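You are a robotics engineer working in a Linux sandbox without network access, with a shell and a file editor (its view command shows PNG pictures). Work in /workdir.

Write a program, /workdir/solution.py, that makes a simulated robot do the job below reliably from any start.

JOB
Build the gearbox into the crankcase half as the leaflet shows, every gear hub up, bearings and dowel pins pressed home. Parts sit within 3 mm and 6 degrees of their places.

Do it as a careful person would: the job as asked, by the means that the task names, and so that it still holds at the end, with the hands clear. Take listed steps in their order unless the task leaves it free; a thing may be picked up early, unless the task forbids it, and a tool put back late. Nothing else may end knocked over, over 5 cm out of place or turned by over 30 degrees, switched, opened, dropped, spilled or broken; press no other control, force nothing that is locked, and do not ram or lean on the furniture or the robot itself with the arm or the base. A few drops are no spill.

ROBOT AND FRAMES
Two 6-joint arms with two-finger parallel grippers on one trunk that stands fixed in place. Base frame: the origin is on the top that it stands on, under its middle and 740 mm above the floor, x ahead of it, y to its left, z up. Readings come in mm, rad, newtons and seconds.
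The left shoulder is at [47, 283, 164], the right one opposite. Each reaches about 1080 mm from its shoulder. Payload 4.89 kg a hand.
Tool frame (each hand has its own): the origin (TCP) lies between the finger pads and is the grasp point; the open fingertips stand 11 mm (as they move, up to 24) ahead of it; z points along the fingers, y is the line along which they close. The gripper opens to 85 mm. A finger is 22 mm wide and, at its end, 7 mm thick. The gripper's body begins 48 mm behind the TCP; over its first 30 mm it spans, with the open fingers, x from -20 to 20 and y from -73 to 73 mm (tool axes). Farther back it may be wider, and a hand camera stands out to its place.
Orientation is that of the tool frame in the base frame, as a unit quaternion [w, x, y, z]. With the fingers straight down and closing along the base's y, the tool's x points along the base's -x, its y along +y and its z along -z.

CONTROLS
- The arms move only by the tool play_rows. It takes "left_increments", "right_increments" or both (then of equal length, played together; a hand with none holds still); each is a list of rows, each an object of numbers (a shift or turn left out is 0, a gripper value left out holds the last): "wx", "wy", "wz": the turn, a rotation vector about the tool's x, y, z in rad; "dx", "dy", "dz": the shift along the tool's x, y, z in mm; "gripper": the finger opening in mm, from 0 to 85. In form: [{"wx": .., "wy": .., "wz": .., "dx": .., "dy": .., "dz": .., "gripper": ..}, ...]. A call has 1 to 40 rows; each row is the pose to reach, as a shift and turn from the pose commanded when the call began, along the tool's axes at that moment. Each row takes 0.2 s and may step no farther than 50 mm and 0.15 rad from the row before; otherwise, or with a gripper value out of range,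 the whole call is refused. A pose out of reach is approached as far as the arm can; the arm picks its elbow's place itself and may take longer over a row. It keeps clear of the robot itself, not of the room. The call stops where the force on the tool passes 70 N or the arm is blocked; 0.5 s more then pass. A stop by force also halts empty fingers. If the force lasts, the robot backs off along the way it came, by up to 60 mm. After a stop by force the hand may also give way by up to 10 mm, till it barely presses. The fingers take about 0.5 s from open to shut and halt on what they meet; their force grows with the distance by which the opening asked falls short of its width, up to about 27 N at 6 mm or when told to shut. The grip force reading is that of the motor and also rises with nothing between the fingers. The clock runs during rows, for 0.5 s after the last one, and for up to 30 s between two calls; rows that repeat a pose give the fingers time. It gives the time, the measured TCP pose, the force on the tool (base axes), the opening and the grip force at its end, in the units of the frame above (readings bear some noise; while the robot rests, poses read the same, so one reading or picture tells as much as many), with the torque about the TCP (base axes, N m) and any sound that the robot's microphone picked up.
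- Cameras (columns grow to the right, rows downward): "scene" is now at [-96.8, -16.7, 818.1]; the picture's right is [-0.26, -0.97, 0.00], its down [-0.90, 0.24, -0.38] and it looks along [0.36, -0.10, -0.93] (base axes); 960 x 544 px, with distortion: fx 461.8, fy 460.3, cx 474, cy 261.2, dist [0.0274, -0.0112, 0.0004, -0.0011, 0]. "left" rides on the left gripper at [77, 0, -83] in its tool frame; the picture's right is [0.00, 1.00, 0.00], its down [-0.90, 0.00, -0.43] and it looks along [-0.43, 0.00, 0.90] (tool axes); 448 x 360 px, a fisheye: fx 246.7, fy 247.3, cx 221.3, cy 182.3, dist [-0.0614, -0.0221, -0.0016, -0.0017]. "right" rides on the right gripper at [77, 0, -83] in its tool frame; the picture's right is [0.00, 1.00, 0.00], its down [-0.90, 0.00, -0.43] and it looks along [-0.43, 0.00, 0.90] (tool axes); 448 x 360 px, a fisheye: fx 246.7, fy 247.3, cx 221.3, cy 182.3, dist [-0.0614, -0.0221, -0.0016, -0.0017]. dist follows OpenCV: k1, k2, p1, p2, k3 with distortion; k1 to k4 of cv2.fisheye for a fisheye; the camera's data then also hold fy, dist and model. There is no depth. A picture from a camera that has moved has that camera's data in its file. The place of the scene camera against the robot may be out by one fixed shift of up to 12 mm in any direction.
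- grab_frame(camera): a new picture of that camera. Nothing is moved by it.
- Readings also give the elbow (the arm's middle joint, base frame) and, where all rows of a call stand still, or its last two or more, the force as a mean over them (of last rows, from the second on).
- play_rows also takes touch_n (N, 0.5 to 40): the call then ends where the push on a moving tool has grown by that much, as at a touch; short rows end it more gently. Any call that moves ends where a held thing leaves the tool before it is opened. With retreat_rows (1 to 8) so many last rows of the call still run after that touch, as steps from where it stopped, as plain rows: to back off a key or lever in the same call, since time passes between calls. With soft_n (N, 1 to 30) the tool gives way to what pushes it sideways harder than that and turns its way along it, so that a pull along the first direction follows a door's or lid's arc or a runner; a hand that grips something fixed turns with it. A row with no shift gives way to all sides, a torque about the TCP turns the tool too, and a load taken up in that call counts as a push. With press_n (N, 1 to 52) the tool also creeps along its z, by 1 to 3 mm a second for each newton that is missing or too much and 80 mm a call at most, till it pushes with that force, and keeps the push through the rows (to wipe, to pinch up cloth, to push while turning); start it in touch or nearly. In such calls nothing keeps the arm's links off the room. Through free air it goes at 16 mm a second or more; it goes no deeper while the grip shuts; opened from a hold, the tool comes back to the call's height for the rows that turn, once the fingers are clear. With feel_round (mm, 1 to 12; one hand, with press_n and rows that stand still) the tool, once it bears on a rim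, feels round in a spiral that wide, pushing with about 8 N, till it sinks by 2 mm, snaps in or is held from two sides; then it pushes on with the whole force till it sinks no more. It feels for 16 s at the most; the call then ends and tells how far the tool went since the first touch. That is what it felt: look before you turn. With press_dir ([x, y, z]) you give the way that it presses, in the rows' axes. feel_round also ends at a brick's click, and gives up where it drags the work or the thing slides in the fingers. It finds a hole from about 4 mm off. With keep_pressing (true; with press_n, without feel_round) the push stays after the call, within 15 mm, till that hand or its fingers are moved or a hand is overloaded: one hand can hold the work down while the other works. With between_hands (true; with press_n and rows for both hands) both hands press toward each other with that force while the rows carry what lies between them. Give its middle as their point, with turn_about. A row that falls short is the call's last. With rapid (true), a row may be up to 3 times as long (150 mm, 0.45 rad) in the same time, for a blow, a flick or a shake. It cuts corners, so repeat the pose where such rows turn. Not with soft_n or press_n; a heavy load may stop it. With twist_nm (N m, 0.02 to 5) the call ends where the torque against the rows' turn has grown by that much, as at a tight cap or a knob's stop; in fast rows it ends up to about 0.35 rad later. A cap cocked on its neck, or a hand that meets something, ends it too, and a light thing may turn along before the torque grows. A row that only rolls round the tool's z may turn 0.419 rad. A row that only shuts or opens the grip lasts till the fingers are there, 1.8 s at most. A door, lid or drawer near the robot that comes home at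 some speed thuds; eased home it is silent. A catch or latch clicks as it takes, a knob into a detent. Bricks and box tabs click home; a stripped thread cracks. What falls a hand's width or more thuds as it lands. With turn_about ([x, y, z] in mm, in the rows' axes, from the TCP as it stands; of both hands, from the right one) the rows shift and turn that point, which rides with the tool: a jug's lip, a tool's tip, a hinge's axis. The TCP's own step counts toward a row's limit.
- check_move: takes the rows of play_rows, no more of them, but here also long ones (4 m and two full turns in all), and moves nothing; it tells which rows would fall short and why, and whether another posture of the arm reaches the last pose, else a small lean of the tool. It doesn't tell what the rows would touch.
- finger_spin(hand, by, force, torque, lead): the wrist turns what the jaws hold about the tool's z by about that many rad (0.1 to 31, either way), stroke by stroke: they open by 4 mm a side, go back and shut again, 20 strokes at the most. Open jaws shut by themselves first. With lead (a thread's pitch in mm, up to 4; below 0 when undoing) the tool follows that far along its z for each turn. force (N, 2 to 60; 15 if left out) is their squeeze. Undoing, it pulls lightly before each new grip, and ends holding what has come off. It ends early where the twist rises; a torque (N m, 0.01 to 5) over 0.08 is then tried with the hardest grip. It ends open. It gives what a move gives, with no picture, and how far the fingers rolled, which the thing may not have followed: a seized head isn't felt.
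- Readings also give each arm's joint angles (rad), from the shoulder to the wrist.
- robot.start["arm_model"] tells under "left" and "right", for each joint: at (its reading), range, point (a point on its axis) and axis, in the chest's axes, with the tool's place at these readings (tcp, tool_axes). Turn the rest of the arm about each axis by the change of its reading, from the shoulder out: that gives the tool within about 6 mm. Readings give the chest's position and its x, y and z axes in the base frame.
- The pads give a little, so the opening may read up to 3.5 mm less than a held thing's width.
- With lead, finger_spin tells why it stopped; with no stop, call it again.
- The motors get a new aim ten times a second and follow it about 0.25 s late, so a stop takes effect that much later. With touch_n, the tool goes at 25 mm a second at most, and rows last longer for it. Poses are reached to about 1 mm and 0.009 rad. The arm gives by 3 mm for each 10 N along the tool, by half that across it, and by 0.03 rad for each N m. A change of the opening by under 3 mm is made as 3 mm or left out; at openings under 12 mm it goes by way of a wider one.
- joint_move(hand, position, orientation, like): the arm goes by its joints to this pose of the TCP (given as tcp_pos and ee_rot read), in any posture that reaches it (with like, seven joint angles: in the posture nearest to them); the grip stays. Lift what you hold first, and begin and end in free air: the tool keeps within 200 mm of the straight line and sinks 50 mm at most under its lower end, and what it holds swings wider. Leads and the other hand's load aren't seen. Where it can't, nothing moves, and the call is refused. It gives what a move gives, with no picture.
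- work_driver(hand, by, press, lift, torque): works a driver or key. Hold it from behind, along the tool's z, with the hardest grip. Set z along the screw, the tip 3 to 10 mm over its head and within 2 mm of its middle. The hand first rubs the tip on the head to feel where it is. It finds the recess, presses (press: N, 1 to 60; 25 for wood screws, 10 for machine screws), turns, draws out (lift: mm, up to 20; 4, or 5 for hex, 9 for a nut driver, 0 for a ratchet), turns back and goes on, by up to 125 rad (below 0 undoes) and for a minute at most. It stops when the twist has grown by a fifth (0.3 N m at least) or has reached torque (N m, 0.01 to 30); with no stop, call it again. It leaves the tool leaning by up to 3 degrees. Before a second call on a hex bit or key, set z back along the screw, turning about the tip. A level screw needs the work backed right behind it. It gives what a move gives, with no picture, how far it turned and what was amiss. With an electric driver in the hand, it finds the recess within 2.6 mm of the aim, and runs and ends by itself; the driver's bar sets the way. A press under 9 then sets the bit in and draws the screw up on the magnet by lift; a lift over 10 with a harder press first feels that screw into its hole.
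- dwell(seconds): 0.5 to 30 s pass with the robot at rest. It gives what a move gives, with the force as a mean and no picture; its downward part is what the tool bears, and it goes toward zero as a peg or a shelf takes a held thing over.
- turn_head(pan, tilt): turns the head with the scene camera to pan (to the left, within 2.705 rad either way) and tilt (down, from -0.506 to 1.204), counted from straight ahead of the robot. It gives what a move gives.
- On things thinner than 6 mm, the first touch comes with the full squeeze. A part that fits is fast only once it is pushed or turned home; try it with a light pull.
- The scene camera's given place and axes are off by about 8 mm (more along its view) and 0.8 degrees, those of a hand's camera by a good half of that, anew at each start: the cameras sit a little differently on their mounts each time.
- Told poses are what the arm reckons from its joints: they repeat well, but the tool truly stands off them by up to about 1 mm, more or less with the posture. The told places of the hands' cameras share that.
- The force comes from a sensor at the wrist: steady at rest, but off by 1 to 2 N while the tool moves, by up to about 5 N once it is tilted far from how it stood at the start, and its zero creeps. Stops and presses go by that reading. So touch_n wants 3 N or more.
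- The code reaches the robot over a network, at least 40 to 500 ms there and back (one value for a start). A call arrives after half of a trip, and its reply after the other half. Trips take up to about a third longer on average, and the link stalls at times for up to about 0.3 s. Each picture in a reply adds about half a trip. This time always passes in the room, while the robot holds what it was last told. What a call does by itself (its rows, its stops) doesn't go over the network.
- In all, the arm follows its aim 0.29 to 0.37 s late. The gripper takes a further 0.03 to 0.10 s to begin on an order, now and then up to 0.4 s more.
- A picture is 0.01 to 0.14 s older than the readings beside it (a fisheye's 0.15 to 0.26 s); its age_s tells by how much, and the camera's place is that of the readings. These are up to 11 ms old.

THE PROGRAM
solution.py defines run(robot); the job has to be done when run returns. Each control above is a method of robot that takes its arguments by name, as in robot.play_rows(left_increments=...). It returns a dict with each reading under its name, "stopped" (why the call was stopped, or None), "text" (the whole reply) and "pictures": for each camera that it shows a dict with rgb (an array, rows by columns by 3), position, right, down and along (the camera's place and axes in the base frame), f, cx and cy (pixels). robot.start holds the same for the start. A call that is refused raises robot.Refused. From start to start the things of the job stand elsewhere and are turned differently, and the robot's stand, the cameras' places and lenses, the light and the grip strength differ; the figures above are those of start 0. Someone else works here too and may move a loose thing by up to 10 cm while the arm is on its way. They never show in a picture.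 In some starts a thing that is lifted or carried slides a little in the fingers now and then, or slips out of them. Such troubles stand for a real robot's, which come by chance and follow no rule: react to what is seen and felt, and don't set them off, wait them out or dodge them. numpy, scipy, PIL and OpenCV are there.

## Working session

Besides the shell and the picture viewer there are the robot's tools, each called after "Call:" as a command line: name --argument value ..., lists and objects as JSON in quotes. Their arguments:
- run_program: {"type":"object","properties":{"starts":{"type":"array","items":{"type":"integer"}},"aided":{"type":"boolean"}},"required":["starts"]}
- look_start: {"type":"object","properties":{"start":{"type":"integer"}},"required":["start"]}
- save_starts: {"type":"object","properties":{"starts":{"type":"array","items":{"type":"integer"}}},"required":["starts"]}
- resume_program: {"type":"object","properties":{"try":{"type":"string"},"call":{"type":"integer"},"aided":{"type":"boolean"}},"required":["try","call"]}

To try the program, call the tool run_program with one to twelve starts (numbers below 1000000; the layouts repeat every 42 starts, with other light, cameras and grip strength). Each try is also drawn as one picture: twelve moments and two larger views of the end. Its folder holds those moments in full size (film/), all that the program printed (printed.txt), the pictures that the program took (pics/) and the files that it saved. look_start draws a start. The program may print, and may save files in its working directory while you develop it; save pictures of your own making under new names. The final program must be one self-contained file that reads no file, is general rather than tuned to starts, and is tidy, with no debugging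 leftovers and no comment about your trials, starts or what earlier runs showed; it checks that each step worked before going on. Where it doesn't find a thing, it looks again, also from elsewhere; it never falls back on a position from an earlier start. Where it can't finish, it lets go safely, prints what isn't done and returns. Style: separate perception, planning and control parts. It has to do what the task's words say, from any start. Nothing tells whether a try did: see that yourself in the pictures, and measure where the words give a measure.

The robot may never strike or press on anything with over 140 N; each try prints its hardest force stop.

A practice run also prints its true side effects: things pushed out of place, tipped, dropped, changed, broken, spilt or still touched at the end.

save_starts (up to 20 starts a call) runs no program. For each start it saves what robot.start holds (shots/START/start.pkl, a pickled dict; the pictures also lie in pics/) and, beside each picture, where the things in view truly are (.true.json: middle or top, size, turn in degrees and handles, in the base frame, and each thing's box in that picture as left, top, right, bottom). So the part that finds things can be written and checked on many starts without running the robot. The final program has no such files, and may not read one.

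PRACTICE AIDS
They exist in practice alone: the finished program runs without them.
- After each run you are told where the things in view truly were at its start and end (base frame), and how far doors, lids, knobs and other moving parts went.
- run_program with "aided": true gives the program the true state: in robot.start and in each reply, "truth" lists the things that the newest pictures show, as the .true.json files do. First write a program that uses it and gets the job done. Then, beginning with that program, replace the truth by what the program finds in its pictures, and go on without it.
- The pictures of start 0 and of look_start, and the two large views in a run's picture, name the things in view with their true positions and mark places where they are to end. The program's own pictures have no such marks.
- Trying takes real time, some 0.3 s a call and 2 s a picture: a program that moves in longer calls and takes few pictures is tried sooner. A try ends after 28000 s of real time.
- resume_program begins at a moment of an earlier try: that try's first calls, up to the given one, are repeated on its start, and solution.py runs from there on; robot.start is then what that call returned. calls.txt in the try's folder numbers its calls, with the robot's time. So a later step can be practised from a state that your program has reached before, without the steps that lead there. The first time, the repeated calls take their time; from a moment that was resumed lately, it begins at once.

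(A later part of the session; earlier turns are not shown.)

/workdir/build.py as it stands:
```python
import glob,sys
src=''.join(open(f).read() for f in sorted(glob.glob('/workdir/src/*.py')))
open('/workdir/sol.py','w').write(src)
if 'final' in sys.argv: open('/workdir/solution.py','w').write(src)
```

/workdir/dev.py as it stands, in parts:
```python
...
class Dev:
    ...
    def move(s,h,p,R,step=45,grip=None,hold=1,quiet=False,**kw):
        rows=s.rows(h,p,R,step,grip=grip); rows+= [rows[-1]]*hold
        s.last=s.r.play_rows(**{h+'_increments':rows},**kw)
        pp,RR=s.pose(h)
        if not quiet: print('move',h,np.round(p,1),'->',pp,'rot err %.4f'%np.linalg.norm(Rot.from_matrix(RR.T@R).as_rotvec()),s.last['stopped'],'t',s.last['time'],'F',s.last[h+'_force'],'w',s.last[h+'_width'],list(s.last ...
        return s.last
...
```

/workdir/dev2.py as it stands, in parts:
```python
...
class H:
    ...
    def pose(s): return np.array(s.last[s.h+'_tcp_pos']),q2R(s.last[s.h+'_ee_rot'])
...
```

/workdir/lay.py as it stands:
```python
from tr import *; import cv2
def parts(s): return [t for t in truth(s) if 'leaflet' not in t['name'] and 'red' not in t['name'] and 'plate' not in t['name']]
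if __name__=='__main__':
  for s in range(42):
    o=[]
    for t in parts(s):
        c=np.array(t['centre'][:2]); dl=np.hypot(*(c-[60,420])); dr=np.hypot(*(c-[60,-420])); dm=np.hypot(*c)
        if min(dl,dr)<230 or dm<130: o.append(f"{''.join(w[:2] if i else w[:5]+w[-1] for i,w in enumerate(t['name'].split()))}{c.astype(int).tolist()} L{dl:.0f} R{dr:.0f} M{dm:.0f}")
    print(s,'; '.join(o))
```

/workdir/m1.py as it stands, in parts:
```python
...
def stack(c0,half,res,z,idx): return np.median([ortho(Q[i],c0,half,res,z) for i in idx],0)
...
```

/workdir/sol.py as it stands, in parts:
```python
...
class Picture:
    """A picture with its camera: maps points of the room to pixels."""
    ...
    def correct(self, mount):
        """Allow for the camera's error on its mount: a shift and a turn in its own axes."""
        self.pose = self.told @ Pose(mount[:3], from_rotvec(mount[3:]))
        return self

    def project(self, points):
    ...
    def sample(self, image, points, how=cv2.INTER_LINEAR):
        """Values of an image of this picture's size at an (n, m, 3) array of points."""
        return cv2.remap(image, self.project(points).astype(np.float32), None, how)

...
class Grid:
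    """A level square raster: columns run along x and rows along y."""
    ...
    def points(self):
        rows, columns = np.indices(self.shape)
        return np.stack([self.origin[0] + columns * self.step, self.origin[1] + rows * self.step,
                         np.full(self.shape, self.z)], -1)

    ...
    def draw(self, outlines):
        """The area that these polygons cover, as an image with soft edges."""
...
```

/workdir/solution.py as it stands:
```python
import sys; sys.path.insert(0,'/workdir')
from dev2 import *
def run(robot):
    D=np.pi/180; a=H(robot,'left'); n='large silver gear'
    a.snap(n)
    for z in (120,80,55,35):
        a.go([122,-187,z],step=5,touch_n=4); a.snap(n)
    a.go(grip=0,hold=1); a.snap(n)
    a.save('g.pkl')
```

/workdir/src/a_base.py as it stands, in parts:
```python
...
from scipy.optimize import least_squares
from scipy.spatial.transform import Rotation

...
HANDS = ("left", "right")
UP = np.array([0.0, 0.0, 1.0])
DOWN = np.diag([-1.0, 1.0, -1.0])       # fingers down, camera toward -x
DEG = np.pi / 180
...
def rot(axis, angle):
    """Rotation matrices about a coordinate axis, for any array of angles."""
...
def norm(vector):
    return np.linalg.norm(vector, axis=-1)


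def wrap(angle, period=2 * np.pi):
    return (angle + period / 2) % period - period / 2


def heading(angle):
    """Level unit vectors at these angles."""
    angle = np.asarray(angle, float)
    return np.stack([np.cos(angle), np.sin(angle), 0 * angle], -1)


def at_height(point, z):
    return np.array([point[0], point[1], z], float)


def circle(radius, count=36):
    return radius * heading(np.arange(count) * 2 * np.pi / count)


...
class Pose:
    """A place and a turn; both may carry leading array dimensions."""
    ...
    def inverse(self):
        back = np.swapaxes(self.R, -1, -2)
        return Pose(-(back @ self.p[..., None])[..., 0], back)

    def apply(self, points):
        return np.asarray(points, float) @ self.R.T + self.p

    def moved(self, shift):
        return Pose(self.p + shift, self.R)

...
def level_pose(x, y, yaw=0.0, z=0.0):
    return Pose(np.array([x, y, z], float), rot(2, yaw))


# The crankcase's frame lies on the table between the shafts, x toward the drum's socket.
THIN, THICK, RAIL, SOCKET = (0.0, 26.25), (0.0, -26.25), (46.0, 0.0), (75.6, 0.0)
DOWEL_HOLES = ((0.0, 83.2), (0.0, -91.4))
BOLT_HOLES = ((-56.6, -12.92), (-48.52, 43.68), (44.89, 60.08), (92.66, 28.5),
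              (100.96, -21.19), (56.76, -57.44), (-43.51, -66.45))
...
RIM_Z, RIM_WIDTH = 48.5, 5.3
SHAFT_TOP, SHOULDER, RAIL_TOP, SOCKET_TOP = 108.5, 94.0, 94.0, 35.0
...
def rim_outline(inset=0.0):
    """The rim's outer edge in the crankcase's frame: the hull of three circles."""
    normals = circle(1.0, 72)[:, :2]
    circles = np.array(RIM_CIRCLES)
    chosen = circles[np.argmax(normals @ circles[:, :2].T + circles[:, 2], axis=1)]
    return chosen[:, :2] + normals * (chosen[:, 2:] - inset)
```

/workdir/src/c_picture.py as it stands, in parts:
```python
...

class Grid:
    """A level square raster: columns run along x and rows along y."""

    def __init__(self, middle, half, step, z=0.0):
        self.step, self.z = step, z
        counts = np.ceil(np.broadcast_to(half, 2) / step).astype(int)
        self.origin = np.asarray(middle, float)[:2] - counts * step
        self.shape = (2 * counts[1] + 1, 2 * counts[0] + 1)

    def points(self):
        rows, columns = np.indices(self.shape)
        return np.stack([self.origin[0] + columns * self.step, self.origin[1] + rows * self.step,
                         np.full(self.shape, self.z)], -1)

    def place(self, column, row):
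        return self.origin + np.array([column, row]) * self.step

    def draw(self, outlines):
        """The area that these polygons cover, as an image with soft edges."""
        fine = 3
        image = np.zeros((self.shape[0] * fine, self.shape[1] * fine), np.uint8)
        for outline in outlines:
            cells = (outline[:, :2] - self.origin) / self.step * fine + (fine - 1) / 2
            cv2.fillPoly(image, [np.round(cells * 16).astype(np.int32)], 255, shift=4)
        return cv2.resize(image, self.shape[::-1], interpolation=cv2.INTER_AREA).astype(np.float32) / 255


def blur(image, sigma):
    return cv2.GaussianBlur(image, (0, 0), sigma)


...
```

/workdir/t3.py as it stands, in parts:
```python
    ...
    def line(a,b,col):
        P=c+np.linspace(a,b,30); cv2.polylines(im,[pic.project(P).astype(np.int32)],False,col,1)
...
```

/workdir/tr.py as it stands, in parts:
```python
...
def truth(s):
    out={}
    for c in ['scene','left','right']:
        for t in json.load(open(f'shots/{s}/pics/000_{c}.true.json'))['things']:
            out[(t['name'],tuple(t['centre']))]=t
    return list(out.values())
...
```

View /workdir/v/cab.png

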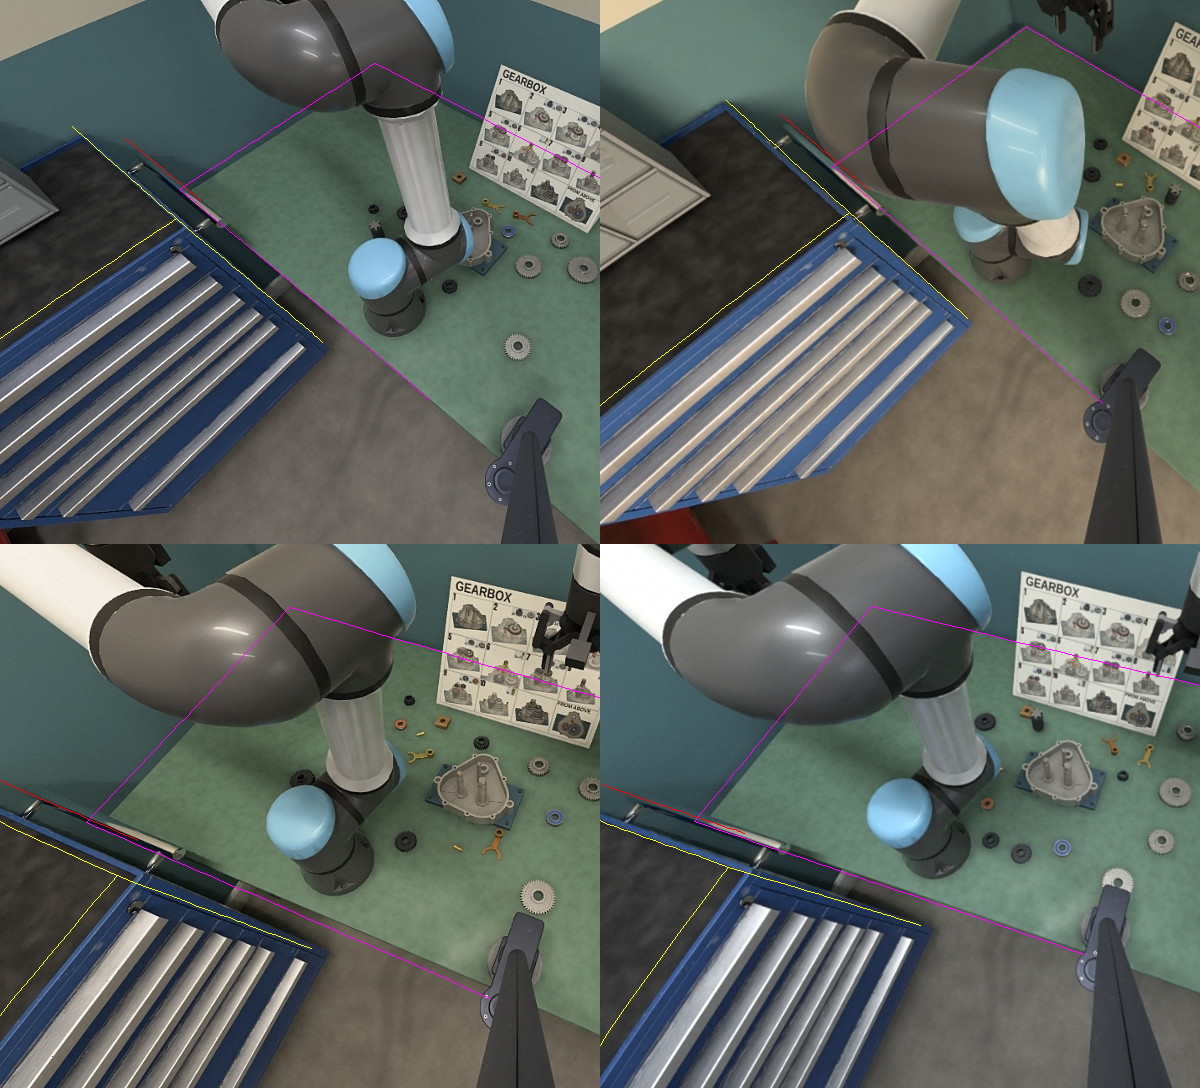

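```bash
cd /workdir
cat > t4.py <<'E'
from sol import *; from tr import *
c,_=pickle.load(open('ba.pkl','rb'))
S=pickle.load(open('runs/006_start0/case.pkl','rb'))
def orth(s,mid,half,z,step=.15):
    p=Picture(s,'left').correct(c); g=Grid(mid,half,step,z); return p.sample(p.rgb,g.points(),cv2.INTER_CUBIC).clip(0,255).astype(np.uint8)[...,::-1]
a=orth(S[15],(317,50),45,4); b=orth(S[21],(228,144),45,4)
D=pickle.load(open('runs/011_start0/drum.pkl','rb'))
print(len(D),[np.round(d['position']) for d in D], [np.round(d['along'],2) for d in D])
ims=[]
for d in D[:4]:
    p=Picture(d,'left').correct(c); u=p.project([125,252,35]).astype(int); x,y=np.clip(u,75,[373,285]); ims.append(cv2.resize(d['rgb'][y-75:y+75,x-75:x+75,::-1],(601,601),interpolation=cv2.INTER_CUBIC))
ims=[a,b]+[(255*(i/255)**.6).astype(np.uint8) for i in ims]
while len(ims)%3: ims.append(a*0)
cv2.imwrite('v/m.png',np.vstack([np.hstack(ims[i:i+3]) for i in range(0,len(ims),3)]))
print([t for t in truth(0) if 'fork' in t['name']],[t for t in truth(2) if 'drum' in t['name']],[t for t in truth(2) if 'dowel' in t['name']])
E
python t4.py
```

```text
2 [array([235., 159., 106.]), array([195., 169., 167.])] [array([-0.7 ,  0.55, -0.46]), array([-0.43,  0.47, -0.77])]
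[{'name': 'wide shift fork', 'centre': [317.0, 50.0, 8.0], 'size': [66.0, 41.0, 16.0], 'yaw': -166.0, 'tilt': 0, 'foot_top_z': [0.0, 16.0], 'box': [364, 7, 398, 50]}, {'name': 'narrow shift fork', 'centre': [228.0, 144.0, 8.0], 'size': [65.0, 33.0, 16.0], 'yaw': 90.0, 'tilt': 0, 'foot_top_z': [0.0, 16.0], 'box': [385, -2, 417, 29]}] [{'name': 'shift drum', 'centre': [386.0, 93.0, 16.0], 'size': [32.0, 32.0, 70.0], 'yaw': -89.0, 'tilt': 90, 'foot_top_z': [-2.0, 35.0], 'box': [268, 96, 289, 135]}] [{'name': 'dowel pin', 'centre': [332.0, 402.0, 5.0], 'size': [10.0, 10.0, 20.0], 'yaw': -120.0, 'tilt': 90, 'foot_top_z': [0.0, 10.0], 'box': [394, 101, 402, 112]}, {'name': 'dowel pin', 'centre': [173.0, 267.0, 5.0], 'size': [10.0, 10.0, 20.0], 'yaw': -55.0, 'tilt': 90, 'foot_top_z': [0.0, 10.0], 'box': [350, 23, 360, 34]}]
```

View /workdir/v/m.png

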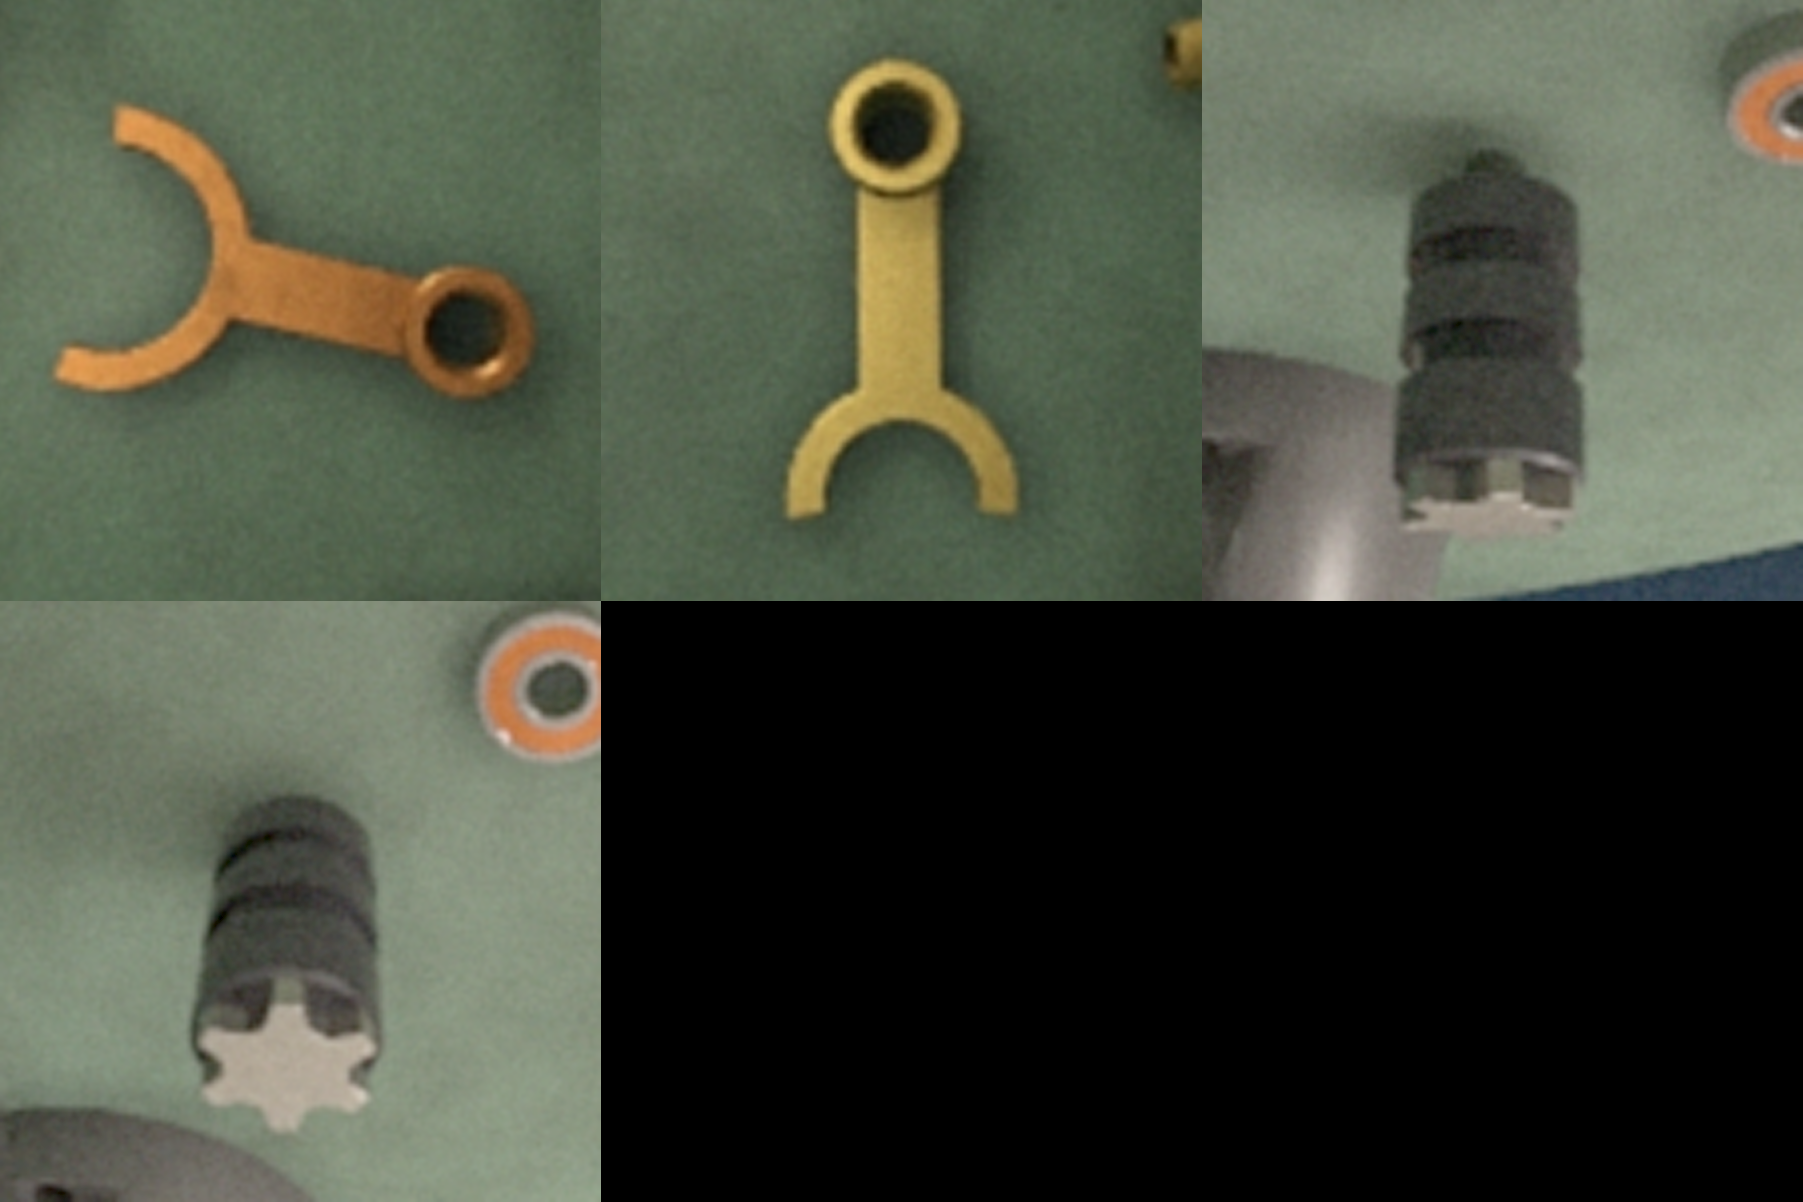

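```bash
cd /workdir; cat >> src/a_base.py <<'E'


@dataclass(frozen=True)
class Kind:
    """A sort of part. Its frame lies at its foot, z up its axis, x toward a fork's jaws."""
    name: str
    family: str
    colour: str
    slices: tuple       # (radius, from z, to z) of the round pieces
    bore: float         # radius of the hole along the axis
    grip: float         # width between the pads
    grip_z: float       # height of the fingertips over its foot when it is taken upright
    jaws: float = 0.0   # inner radius of a fork's jaws

    @property
    def radius(self):
        return max(piece[0] for piece in self.slices)

    @property
    def height(self):
        return max(piece[2] for piece in self.slices)


FORK_REACH, FORK_BLADE = 53.0, 4.0


def gear(size, colour, diameter):
    hub, bore = (11.0, 7.7) if colour == "black" else (15.0, 10.2)
    return Kind(f"{size} {colour} gear", "gear", colour,
                ((diameter / 2, 0, 10), (hub, 10, 17)), bore, 2 * hub, 11.2)


BLACK_GEARS = [gear(size, "black", diameter) for size, diameter in
               (("smallest", 27.5), ("small", 38.0), ("large", 47.0), ("largest", 55.0))]
SILVER_GEARS = [gear(size, "silver", diameter) for size, diameter in
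                (("largest", 80.0), ("large", 69.5), ("small", 61.0), ("smallest", 52.5))]
WIDE_FORK = Kind("wide shift fork", "fork", "orange", ((8.7, 0, 16),), 5.3, 17.3, 5.5, 15.9)
NARROW_FORK = Kind("narrow shift fork", "fork", "yellow", ((8.7, 0, 16),), 5.3, 17.3, 5.5, 11.7)
DRUM = Kind("shift drum", "drum", "black", ((6, 0, 12), (16, 12, 64), (13.5, 64, 70)), 0.0, 32.0, 40.0)
SMALL_BEARING = Kind("small ball bearing", "bearing", "orange", ((16, 0, 10),), 6.0, 32.0, 2.5)
LARGE_BEARING = Kind("large ball bearing", "bearing", "blue", ((20, 0, 12),), 8.5, 40.0, 2.5)
DOWEL = Kind("dowel pin", "dowel", "yellow", ((5, 0, 20),), 0.0, 10.0, 13.0)
BLOCK = Kind("wooden block", "block", "wood", ((19, 0, 14),), 6.0, 34.0, 4.0)
KINDS = BLACK_GEARS + SILVER_GEARS + [WIDE_FORK, NARROW_FORK, DRUM, SMALL_BEARING, LARGE_BEARING, DOWEL, BLOCK]


@dataclass(frozen=True)
class Step:
    """One part's place in the crankcase: heights are those of the part's foot."""
    kind: Kind
    place: tuple
    entry: float        # where it meets its shaft or hole
    seat: float         # where it is home
    toward: tuple = None  # the shaft that a fork's jaws go round

    @property
    def yaw(self):
        return np.arctan2(*np.subtract(self.toward, self.place)[::-1]) if self.toward else 0.0


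def gear_pair(level):
    return [Step(gears[level], shaft, SHAFT_TOP, 26.0 + 17 * level)
            for gears, shaft in ((BLACK_GEARS, THIN), (SILVER_GEARS, THICK))]


LEAFLET = (gear_pair(0) + gear_pair(1) + [Step(WIDE_FORK, RAIL, RAIL_TOP, 53.0, THICK)]
           + gear_pair(2) + [Step(NARROW_FORK, RAIL, RAIL_TOP, 70.0, THIN)] + gear_pair(3)
           + [Step(DRUM, SOCKET, SOCKET_TOP, 24.0),
              Step(SMALL_BEARING, THIN, SHAFT_TOP, SHOULDER), Step(LARGE_BEARING, THICK, SHAFT_TOP, SHOULDER)]
           + [Step(DOWEL, hole, RIM_Z, 38.0) for hole in DOWEL_HOLES])


@dataclass(eq=False)
class Part:
    """A part as it was found."""
    kind: Kind
    pose: Pose
    score: float = 1.0

    @property
    def lying(self):
        return abs(self.pose.R[2, 2]) < 0.5

    @property
    def middle(self):
        return self.pose.apply([24.0 if self.kind.jaws else 0.0, 0.0, self.kind.height / 2])

    def columns(self):
        """Upright cylinders (x, y, radius, top) that enclose it."""
        kind = self.kind
        if self.lying:
            count = int(kind.height / kind.radius) + 1
            along = np.linspace(0.6 * kind.radius, kind.height - 0.6 * kind.radius, count)
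            return [(*self.pose.apply([0, 0, z])[:2], 1.2 * kind.radius, 2 * kind.radius) for z in along]
        x, y, z = self.pose.p
        found = [(x, y, radius, z + top) for radius, _, top in kind.slices]
        if kind.jaws:
            found += [(*self.pose.apply([along, 0, 0])[:2], radius, z + FORK_BLADE)
                      for along, radius in ((16, 8), (28, 8), (FORK_REACH - 2, kind.jaws + 5))]
        return found


def lying_pose(kind, middle, yaw):
    """A drum or dowel on its side, its axis pointing along yaw."""
    return Pose(at_height(middle, kind.radius) - heading(yaw) * kind.height / 2, rot(2, yaw) @ rot(1, np.pi / 2))
E
cat > src/b_robot.py <<'E'


# ======================================================================================
# Models: the robot and the room
# ======================================================================================

SHOULDER_AT = np.array([60.0, 420.0, 164.0])    # the left arm; the right one is its mirror image
MIRROR = np.diag([1.0, -1.0, 1.0])
UPPER_ARM, FOREARM, SIDE_OFFSET, WRIST, HAND_LENGTH = 425.0, 392.0, 134.0, 100.0, 242.0
JOINT_LOW = np.array([-2.967, -1.658, 0.035, -1.152, -2.967, -3.054])
JOINT_HIGH = np.array([2.967, 1.955, 2.862, 4.765, 2.967, 3.054])
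JOINT_MARGIN = np.array([0.05, 0.05, 0.05, 0.05, 0.05, 0.12])
CAMERA_IN_TOOL = Pose(np.array([77.0, 0.0, -83.0]),
                      np.array([[0, 1, 0], [-0.9026, 0, -0.4305], [-0.4305, 0, 0.9026]]).T)
MAST = (((0, 0, 0), (0, 0, 8), 50), ((-5, 0, 100), (-165, 0, 850), 20), ((-120, 0, 830), (-120, 0, 850), 70))
MAST_PLATE = ((-110, -27, 45), (62, 27, 102))
OWN_GAP, OTHER_GAP, ROOM_GAP = 24.0, 20.0, 20.0   # kept from the same arm, the other arm, the furniture


def other(hand):
    return HANDS[1 - HANDS.index(hand)]


def fingertip(width):
    """How far the fingertips stand ahead of the TCP at this opening."""
    return np.sqrt(57.5 ** 2 - (width / 2 - 5.7) ** 2) - 33


def posture_of(hand, pose):
    """The arm's posture for a tool pose: (swing, wrist out, wrist up, pitch, wrist turn, tool turn)."""
    p, R = (pose.p @ MIRROR, MIRROR @ pose.R @ MIRROR) if hand == "right" else (pose.p, pose.R)
    d = p - HAND_LENGTH * R[..., 2] - SHOULDER_AT
    out = np.sqrt(np.maximum(d[..., 0] ** 2 + d[..., 1] ** 2 - SIDE_OFFSET ** 2, 0.0))
    swing = wrap(-np.arctan2(d[..., 1], d[..., 0]) - np.arctan2(SIDE_OFFSET, out))
    rest = rot(2, swing) @ R @ DOWN
    pitch = np.arctan2(rest[..., 0, 2], rest[..., 2, 2])
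    posture = np.stack([swing, out - WRIST * np.cos(pitch), d[..., 2] + WRIST * np.sin(pitch), pitch,
                        np.arccos(np.clip(rest[..., 1, 2], -1, 1)),
                        np.arctan2(rest[..., 1, 0], rest[..., 1, 1])], -1)
    return np.where((out > 0)[..., None], posture, [0, 0, 0, 0, 0, 0])


def joints_of(posture):
    swing, out, up, pitch, wrist, tool = np.moveaxis(posture, -1, 0)
    bend = (out ** 2 + up ** 2 - UPPER_ARM ** 2 - FOREARM ** 2) / (2 * UPPER_ARM * FOREARM)
    elbow = np.arccos(np.clip(bend, -1, 1))
    lift = np.arctan2(out, up) - np.arctan2(FOREARM * np.sin(elbow), UPPER_ARM + FOREARM * np.cos(elbow))
    return np.stack([swing, lift, elbow, lift + elbow - pitch, wrist, tool], -1)


def in_reach(posture):
    joints = joints_of(posture)
    inside = np.all((joints > JOINT_LOW + JOINT_MARGIN) & (joints < JOINT_HIGH - JOINT_MARGIN), axis=-1)
    return inside & (joints[..., 2] > 0.3) & (np.abs(joints[..., 4] - np.pi / 2) < 1.2)


class Body:
    """An arm in one or many postures: its tool's pose and its links as capsules."""

    def __init__(self, hand, posture):
        swing, lift, elbow, _, wrist, tool = np.moveaxis(joints_of(posture), -1, 0)
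        pitch, turn = posture[..., 3], rot(2, -swing)
        flip = MIRROR if hand == "right" else np.eye(3)
        side = turn[..., 1] @ flip
        along = lambda a: (np.sin(a)[..., None] * turn[..., 0] + np.cos(a)[..., None] * UP) @ flip
        upper, fore, link = along(lift), along(lift + elbow), along(pitch + np.pi / 2)
        R = flip @ turn @ rot(1, pitch) @ rot(0, wrist - np.pi / 2) @ rot(2, tool) @ DOWN @ flip
        base = SHOULDER_AT @ flip + 0 * side
        joint = base + UPPER_ARM * upper - 7 * side
        first = joint + FOREARM * fore
        second = first - 127 * side
        third = second + WRIST * link
        self.tool = Pose(third + HAND_LENGTH * R[..., 2], R)
        at = lambda *point: self.tool.p + R @ np.array(point, float)
        self.links = [
            (base - 160 * UP, base + 20 * UP, 60), (base - 38 * side, base - 158 * side, 60),
            (base - 138 * side, base - 138 * side + 400 * upper, 50), (joint - 20 * side, joint - 140 * side, 55),
            (joint + 10 * fore, joint + 390 * fore, 38), (first + 20 * side, first - 120 * side, 40),
            (second - 10 * link, second + 110 * link, 40), (at(0, 0, -262), at(0, 0, -100), 39),
            (at(45, 0, -105), at(85, 0, -98), 18), (at(-40, 0, -100), at(-40, 0, -105), 22),
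            (at(0, -58, -80), at(0, 58, -80), 18), (at(0, -58, -42), at(0, 58, -42), 16),
            (at(0, -48, 0), at(0, 48, 0), 11)]

    def balls(self, first, last=13):
        """Some of the links as rows of balls: centres and radii."""
        counts = (3, 3, 9, 3, 11, 4, 4, 6, 3, 1, 5, 5, 5)
        centres, radii = [], []
        for (start, end, radius), count in list(zip(self.links, counts))[first:last]:
            centres += [start + share * (end - start) for share in np.linspace(0, 1, count)]
            radii += [radius] * count
        return np.stack(centres, -2), np.array(radii, float)


def hand_balls(width):
    """The gripper in detail, as balls (x, y, z, radius) in the tool's frame."""
    half, tip, balls = width / 2, fingertip(width), []
    for side in (-1, 1):
        for x in (-10, -5, 0, 5, 10):
            balls += [(x, side * (half + out), tip - back, 1) for out, back in
                      ((1, 1), (6, 1), (12, 6), (1, 12), (12, 14), (12, 24), (1, 24), (1, 36))]
        for share in np.linspace(0, 1, 4):
            y, z = (half + 20) * (1 - share) + 60 * share, (tip - 44) * (1 - share) - 66 * share
            balls += [(x, side * y, z, 10) for x in (-9, 9)]
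        balls += [(x, side * (half + 14), tip - 33, 7) for x in (-7, 7)]
        balls += [(0, side * 55, -50, 19)] * bool(width > 50)
    balls += [(x, y, -58, 10) for x in (-18, 0, 18) for y in (-28, -14, 0, 14, 28)]
    balls += [(0, 0, -100, 39), (0, 0, -140, 39), (85, 0, -98, 21), (58, 0, -105, 18), (0, 0, -200, 41),
              (-44, -9, -97, 15), (-44, 9, -97, 15), (-44, 0, -112, 19)]
    return np.array(balls, float)


def part_balls(part):
    """A held part as balls; its pose is given in the tool's frame."""
    kind = part.kind
    ring = circle(kind.radius - 4, 12)
    points = np.vstack([ring + z * UP for z in np.arange(4, kind.height, 12)])
    if kind.jaws:
        points = np.vstack([points, [(x, y, 4) for x, y in ((20, 0), (35, 0), (52, 17), (52, -17))]])
    return np.c_[part.pose.apply(points), np.full(len(points), 4.0)]


def capsule_gap(balls, capsules):
    """The least distance between balls and capsules; both may vary from posture to posture."""
    centres, radii = balls
    gap = np.inf
    for start, end, radius in capsules:
        start = np.asarray(start, float)[..., None, :]
        axis, offset = np.asarray(end, float)[..., None, :] - start, centres - start
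        share = np.clip(np.sum(offset * axis, -1) / np.sum(axis * axis, -1), 0, 1)
        gap = np.minimum(gap, (norm(offset - share[..., None] * axis) - radii).min(-1) - radius)
    return gap


def box_distance(points, low, high):
    outside = np.maximum(np.subtract(low, points), np.subtract(points, high))
    return norm(np.maximum(outside, 0)) + np.minimum(outside.max(-1), 0)


def prism_distance(sideways, above):
    return np.where((sideways > 0) & (above > 0), np.hypot(sideways, above), np.maximum(sideways, above))


class Room:
    """What stands round the robot. The furniture is fixed against the crankcase."""

    FURNITURE = (((440, -2000, -900), (900, 2000, 2000)),        # wall behind the table
                 ((-2000, 775, -900), (900, 1200, 2000)),        # wall to the left
                 ((-2000, 370, -900), (-340, 1200, 240)),        # tool cabinet
                 ((-2000, 370, -900), (-620, 1200, 520)),        # tool box on it
                 ((-70, -1500, -50), (240, -470, 35)),           # parts of the neighbouring job
                 ((-70, -1500, -50), (240, -740, 110)),
                 ((215, -1500, -50), (440, -650, 280)))          # its leaflet
    OUTLINE = Grid((20, 0), 200, 1.0)

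    def __init__(self, case):
        self.case = case
        self.leaflet = case @ level_pose(215, -15)      # the middle of the leaflet's foot
        self.leaflet_half = 280.0
        self.loose = []                                 # parts on the table
        self.built = []                                 # steps that are done
        inside = (self.OUTLINE.draw([rim_outline()]) > 0.5).astype(np.uint8)
        self.rim = (cv2.distanceTransform(1 - inside, cv2.DIST_L2, 0) - cv2.distanceTransform(inside, cv2.DIST_L2, 0))

    def seat(self, step, z=None, turn=0.0):
        """The pose of a step's part over its place, its foot at height z."""
        z = step.seat if z is None else z
        turn = np.asarray(turn, float)
        place = self.case.apply(at_height(step.place, z))
        return Pose(place + np.zeros(turn.shape + (3,)), rot(2, self.case.yaw + step.yaw + turn))

    def columns(self, skip=None):
        posts = [(THIN, 7.5, SHOULDER), (THIN, 6, SHAFT_TOP), (THICK, 10, SHOULDER), (THICK, 8.5, SHAFT_TOP),
                 (RAIL, 5, RAIL_TOP), (SOCKET, 13, SOCKET_TOP)]
        posts += [(hole, 7, RIM_Z) for hole in BOLT_HOLES] + [(hole, 9.5, RIM_Z) for hole in DOWEL_HOLES]
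        found = [(*self.case.apply(at_height(place, 0))[:2], radius, top) for place, radius, top in posts]
        for part in self.loose + [Part(step.kind, self.seat(step)) for step in self.built]:
            if part is not skip:
                found += part.columns()
        return np.array(found)

    def leaflet_distance(self, points):
        x, y, z = np.moveaxis(self.leaflet.inverse().apply(points), -1, 0)
        face = np.maximum(0.45 * z - 0.89 * x, z - 270)
        return prism_distance(np.abs(y) - self.leaflet_half, face)

    def furniture_gap(self, balls):
        centres, radii = balls
        local = self.case.inverse().apply(centres)
        gaps = [box_distance(local, low, high) for low, high in self.FURNITURE]
        gaps += [self.leaflet_distance(centres), centres[..., 2], box_distance(centres, *MAST_PLATE) + 8]
        return (np.min(gaps, axis=0) - radii).min(-1)

    def things_gap(self, centres, radii, skip=None):
        """The least distance of balls from the table and what stands on it."""
        gaps = np.minimum(centres[..., 2], self.leaflet_distance(centres) - 4)
        low = centres[..., 2] - radii < SHAFT_TOP + 40
        if low.any():
            points = centres[low]
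            local = self.case.inverse().apply(points)
            cells = np.clip(np.round(local[:, :2] - self.OUTLINE.origin), 0, len(self.rim) - 1).astype(int)
            wall = self.rim[cells[:, 1], cells[:, 0]]
            near = np.min([prism_distance(np.maximum(wall, -wall - RIM_WIDTH), points[:, 2] - RIM_Z),
                           prism_distance(wall, points[:, 2] - 26),
                           box_distance(local, (-42, -110, -10), (70, 104, 16)),
                           box_distance(points, *MAST_PLATE) - 5], axis=0)
            least, most = points.min(0) - 60, points.max(0) + 60
            for x, y, radius, top in self.columns(skip):
                if least[0] < x + radius and x - radius < most[0] and least[1] < y + radius and y - radius < most[1]:
                    sideways = np.hypot(points[:, 0] - x, points[:, 1] - y) - radius
                    near = np.minimum(near, prism_distance(sideways, points[:, 2] - top))
            gaps[low] = np.minimum(gaps[low], near)
        return (gaps - radii).min(-1)

    def hand_gap(self, tool, width, held=None, skip=None):
        """The least distance of the hand, and of what it holds, from the things on the table."""
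        balls = hand_balls(width) if held is None else np.vstack([hand_balls(width), part_balls(held)])
        centres = tool.p[..., None, :] + balls[:, :3] @ np.swapaxes(tool.R, -1, -2)
        return self.things_gap(centres, balls[:, 3], skip)

    def arm_gap(self, hand, posture, idle=None):
        """The arm's room to spare from itself, the mast, the furniture and the other arm (given its posture)."""
        body = Body(hand, posture)
        far, wrists = body.balls(5), body.balls(1, 7)
        gaps = [np.where(in_reach(posture), 99.0, -999.0),
                capsule_gap(far, body.links[:3]) - OWN_GAP,
                capsule_gap(body.balls(4, 5), body.links[:2]) - OWN_GAP,
                capsule_gap(body.balls(8), body.links[4:5]) - OWN_GAP,
                capsule_gap(body.balls(1), MAST) - OWN_GAP,
                self.furniture_gap(wrists) - ROOM_GAP,
                self.furniture_gap(body.balls(7, 10)) - 4,
                self.things_gap(*body.balls(2, 7)) - 15,
                self.arms_gap(hand, body.balls(1), idle)]
        return np.min(gaps, axis=0)

    @staticmethod
    def arms_gap(hand, balls, idle):
        links = Body(other(hand), np.array([0, 300, 300, 0, 1.5, 0.]) if idle is None else idle).links
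        return capsule_gap(balls, links[:1] if idle is None else links) - OTHER_GAP
E
python build.py; cat > t5.py <<'E'
from sol import *; from tr import *; import kin0,time
st=start(0)
for h in HANDS:
    P=Pose(np.array([300,100.,50]),rot(2,.7)@rot(1,.4)@DOWN); c=posture_of(h,P); print(joints_of(c)-kin0.ik(h,P.p,P.R), Body(h,c).tool.p, np.abs(Body(h,c).tool.R-P.R).max())
print([round(fingertip(w),1) for w in (0,22,40,85)])
r=Room(level_pose(154,-43)); N=1000
P=Pose(np.array([300,100.,50])+np.random.randn(N,3)*30,rot(2,np.random.rand(N)*6)@DOWN)
t=time.time(); c=posture_of('left',P); g=r.arm_gap('left',c,c[0]); print(time.time()-t); t=time.time(); r.hand_gap(P,30); print(time.time()-t,len(hand_balls(30)))
t=time.time(); g=r.arm_gap('left',c[:30],c[0]);r.hand_gap(P[:30],30); print(time.time()-t)
E
python t5.py
```

```text
Traceback (most recent call last):
  File "/workdir/t5.py", line 1, in <module>
    from sol import *; from tr import *; import kin0,time
    ^^^^^^^^^^^^^^^^^
  File "/workdir/sol.py", line 368, in <module>
    class Room:
  File "/workdir/sol.py", line 378, in Room
    OUTLINE = Grid((20, 0), 200, 1.0)
              ^^^^
NameError: name 'Grid' is not defined
```

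```bash
cd /workdir; python - <<'E'
s=open('src/c_picture.py').read(); i=s.index('class Grid:'); j=s.index('def blur(')
g=s[i:j]; open('src/c_picture.py','w').write(s[:i]+s[j:])
a=open('src/a_base.py').read(); k=a.index("# The crankcase's frame lies"); open('src/a_base.py','w').write((a[:k]+g+a[k:]).replace("from scipy.spatial","from scipy.sparse.csgraph import dijkstra\nfrom scipy.spatial"))
E
cat > src/f_plan.py <<'E'


# ======================================================================================
# Planning
# ======================================================================================

TURNS = np.arange(0, 360, 10) * DEG
LOOK_LIFTS = (75.0, 32.0)       # heights over a grasp from which the hand looks at the part
POSTURE_WEIGHTS = np.array([400, 1, 1, 250, 250, 110.0])    # mm of travel that each unit counts as
PARKED = [np.array([swing, 80.0, 670.0, 0.0, np.pi / 2, 0.0]) for swing in np.arange(-2.5, 2.6, 0.5)]


@dataclass
class Move:
    """A part taken by one hand and brought somewhere."""
    hand: str
    grasp: Pose         # the tool where it takes the part
    held: Part          # the part in the tool's frame
    goal: Pose          # the part where it is let go
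    cost: float


def opening_for(kind):
    return kind.grip + 18


def grasp_poses(part, turns, tilts):
    """Tool poses that take a part between level pads, the hand leaning by tilts about the closing line."""
    kind = part.kind
    R = rot(2, turns) @ rot(1, tilts) @ DOWN
    slope, tip = np.sin(tilts), fingertip(kind.grip)
    if part.lying:
        # The axis crosses the pads' middle as near to their ends as the table allows.
        spot = part.pose.apply([0, 0, 0.62 * kind.height if kind is DRUM else 0.5 * kind.height])
        depth = np.minimum((kind.radius - 1.2 - 11 * np.abs(slope)) / np.cos(tilts), 11.0)
        return Pose(spot + R[..., 2] * (depth - tip)[..., None], R)
    shift = np.clip(slope * 24, -6, 6)      # the pads' low corner is brought toward the part's axis
    rise = kind.grip_z + np.abs(slope) * 11 - slope * shift
    end = part.pose.p + rise[..., None] * UP + R[..., 0] * shift[..., None]
    return Pose(end - tip * R[..., 2], R)


def shortfall(gap, wanted):
    return np.maximum(wanted - gap, 0)


class Planner:
    """Chooses hands, grasps, postures and routes in a room."""

    def __init__(self, room):
        self.room = room
        self.random = np.random.default_rng(0)

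    # ---- postures

    def parked(self, hand):
        return [posture for posture in PARKED if self.room.arm_gap(hand, posture[None])[0] > 0]

    def column_gaps(self, hand, tools, lifts, width, skip=None):
        """Room to spare for the arm and for the hand, [lift, tool], as tools rise straight up."""
        raised = Pose(tools.p + np.reshape(lifts, (-1, 1, 1)) * UP,
                      np.broadcast_to(tools.R, (len(lifts),) + tools.R.shape))
        postures = posture_of(hand, raised)
        arm = self.room.arm_gap(hand, postures)
        things = np.full(arm.shape, -99.0)
        free = arm > -10
        if free.any():
            balls = Body(hand, postures[free]).balls(1)
            beside = [self.room.arms_gap(hand, balls, idle) for idle in self.parked(other(hand))]
            arm[free] = np.minimum(arm[free], np.max(beside, axis=0))
            things[free] = self.room.hand_gap(raised[free], width, skip=skip)
        return arm, things

    def idle_posture(self, hand, tools, now):
        """Where the other arm is to stand while this hand passes these poses; now, if that will do."""
        balls = Body(hand, np.array([posture_of(hand, tool) for tool in tools])).balls(1)
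        gap = lambda idle: self.room.arms_gap(hand, balls, idle).min()
        choices = self.parked(other(hand))
        enough = min(max(map(gap, choices)) - 1, 30)
        if gap(now) >= enough:
            return now
        return max(choices, key=lambda idle: min(gap(idle), 60) - 5 * abs(idle[0] - now[0]))

    # ---- grasps and places

    def grasps(self, hand, part, tilts):
        """The ways to take a part, cheapest first, as (cost, tilt, tool)."""
        axis = part.pose.R[:, 2]
        turns = np.arctan2(axis[1], axis[0]) + np.array([0, np.pi]) if part.lying else TURNS + part.pose.yaw
        turns, tilts = (a.ravel() for a in np.meshgrid(turns, np.array(tilts) * DEG))
        tools = grasp_poses(part, turns, tilts)
        lifts = (0.0, 6.0) + LOOK_LIFTS
        arm, things = self.column_gaps(hand, tools, lifts, opening_for(part.kind) + 2, skip=part)
        arm, things = arm.min(0), np.minimum(things[0] + 6 * (things[0] > 0), things[1:].min(0))
        cost = 0.3 * shortfall(arm, 15) + 2 * shortfall(arm, 0) + 0.8 * shortfall(things, 8)
        return [(cost[i], tilts[i], tools[i]) for i in np.argsort(cost) if arm[i] > -8 and things[i] > 0.5]

    def fittings(self, hand, step, held):
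        """The ways to fit a held part, cheapest first, as (cost, pose of the part where it is let go)."""
        kind = step.kind
        seats = self.room.seat(step, turn=[0.0] if kind.jaws else TURNS)
        tools = seats @ held.pose.inverse()
        travel = step.entry - step.seat
        lifts = np.r_[np.linspace(0, travel, 9), travel + 14, SHAFT_TOP + 12 - step.seat]
        arm, things = self.column_gaps(hand, tools, lifts, kind.grip + 8)
        things = np.minimum.accumulate(things[::-1])[::-1]
        level = np.argmax(things > 1.0, axis=0)
        each = np.arange(len(level))
        drop, things, arm = lifts[level], things[level, each], arm.min(0)
        cost = 0.3 * shortfall(arm, 15) + 2 * shortfall(arm, 0) + 0.8 * shortfall(things, 5) + 0.4 * drop
        allowed = {"gear": min(35, max(travel - 30, 0)), "fork": 6}.get(kind.family, 0)
        return [(cost[i], seats[i].moved(drop[i] * UP)) for i in np.argsort(cost)
                if arm[i] > -8 and things[i] > 1.0 and drop[i] <= allowed]

    def held_as(self, part, tool):
        """The part in the tool's frame. A dowel counts with the end that points away from the hand as its foot."""
        pose = tool.inverse() @ part.pose
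        if part.kind is DOWEL and pose.R[2, 2] > 0:
            pose = pose @ Pose(DOWEL.height * UP, rot(0, np.pi))
        return Part(part.kind, pose)

    def direct_moves(self, part, step):
        """Moves that take the part and fit it in one go, cheapest first."""
        moves = []
        best_tilt = 45 if part.lying else 0
        tilts = (-55, -45, -35, 35, 45, 55) if part.lying else (0,)
        for hand in HANDS:
            known = {}
            for cost, tilt, tool in self.grasps(hand, part, tilts):
                held = self.held_as(part, tool)
                if held.pose.R[2, 2] > 0:
                    continue
                key = (tilt, tuple(held.pose.R.round(1).ravel()) if part.kind.jaws else None)
                if key not in known:
                    known[key] = self.fittings(hand, step, held)[:1]
                for more, goal in known[key]:
                    if not part.kind.jaws:
                        goal = self.fittings_like(known, key, goal, held)
                    moves.append(Move(hand, tool, held, goal, cost + more + 0.2 * abs(abs(tilt) / DEG - best_tilt)))
        return sorted(moves, key=lambda move: move.cost)

    def fittings_like(self, known, key, goal, held):
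        return goal
E
python build.py; python t5.py; cat > t6.py <<'E'
from sol import *; from tr import *; import time,sys
from lay import parts
C=pickle.load(open('cases.pkl','rb')); K={k.name:k for k in KINDS}
def part_of(t):
    k=K[t['name']]; c=np.array(t['centre'],float); y=t['yaw']*DEG
    if t['tilt']>45: return Part(k,lying_pose(k,c,y))
    if k.jaws: c=c-24.5*heading(y)
    return Part(k,level_pose(c[0],c[1],y))
def room_of(s):
    r=Room(level_pose(*C[s][0][:2])); r.loose=[part_of(t) for t in parts(s)]+[Part(BLOCK,r.case@level_pose(195,165))]
    for t in truth(s):
        if 'gearbox leaf' in t['name']: r.leaflet=level_pose(*t['centre'][:2],(t['yaw']+90)*DEG)@level_pose(-96,0); r.leaflet_half=215
    return r
if __name__=='__main__':
  for s in map(int,sys.argv[1:]):
    r=room_of(s); P=Planner(r); o=[]; t=time.time()
    for st in LEAFLET:
        p=[p for p in r.loose if p.kind is st.kind][0]
        m=P.direct_moves(p,st)
        if m: o.append(f"{m[0].hand[0]}{m[0].cost:.0f}")
        else:
            g=[P.grasps(h,p,(0,-10,10,-20,20,-30,30,-40,40)) for h in HANDS]
            o.append('['+st.kind.family+' '+' '.join(f"{min(c+abs(t)/DEG*.3 for c,t,_ in x):.0f}" if x else '-' for x in g)+']')
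        r.loose.remove(p); r.built.append(st)
    print(s,C[s][0][:2].round(),' '.join(o),round(time.time()-t),flush=True)
E
python t6.py 0 1 2 10
```

```text
[0.00000000e+00 0.00000000e+00 0.00000000e+00 0.00000000e+00
 2.22044605e-16 0.00000000e+00] [300. 100.  50.] 1.1102230246251565e-16
[0. 0. 0. 0. 0. 0.] [300. 100.  50.] 1.1102230246251565e-16
[np.float64(24.2), np.float64(24.3), np.float64(22.7), np.float64(11.2)]
0.18279290199279785
0.1426529884338379 123
0.009628772735595703
0 [160. -54.] l4 l8 l0 r0 l1 l3 [gear 4 6] l0 l0 l0 r0 r0 l0 l2 l2 23
1 [310. 403.] l4 l4 [gear 9 0] l0 l0 l0 l0 l0 l0 l0 l0 l0 l0 l2 [dowel - -] 16
2 [252. 154.] l4 l4 l1 l0 l0 l0 l0 l0 r2 l0 l0 l0 l0 l2 [dowel 6 0] 20
10 [ 217. -190.] r4 [gear - 5] r3 [gear - 9] r0 r0 [gear - 3] r0 r0 r0 r0 r0 r0 r2 [dowel - 3] 7
```

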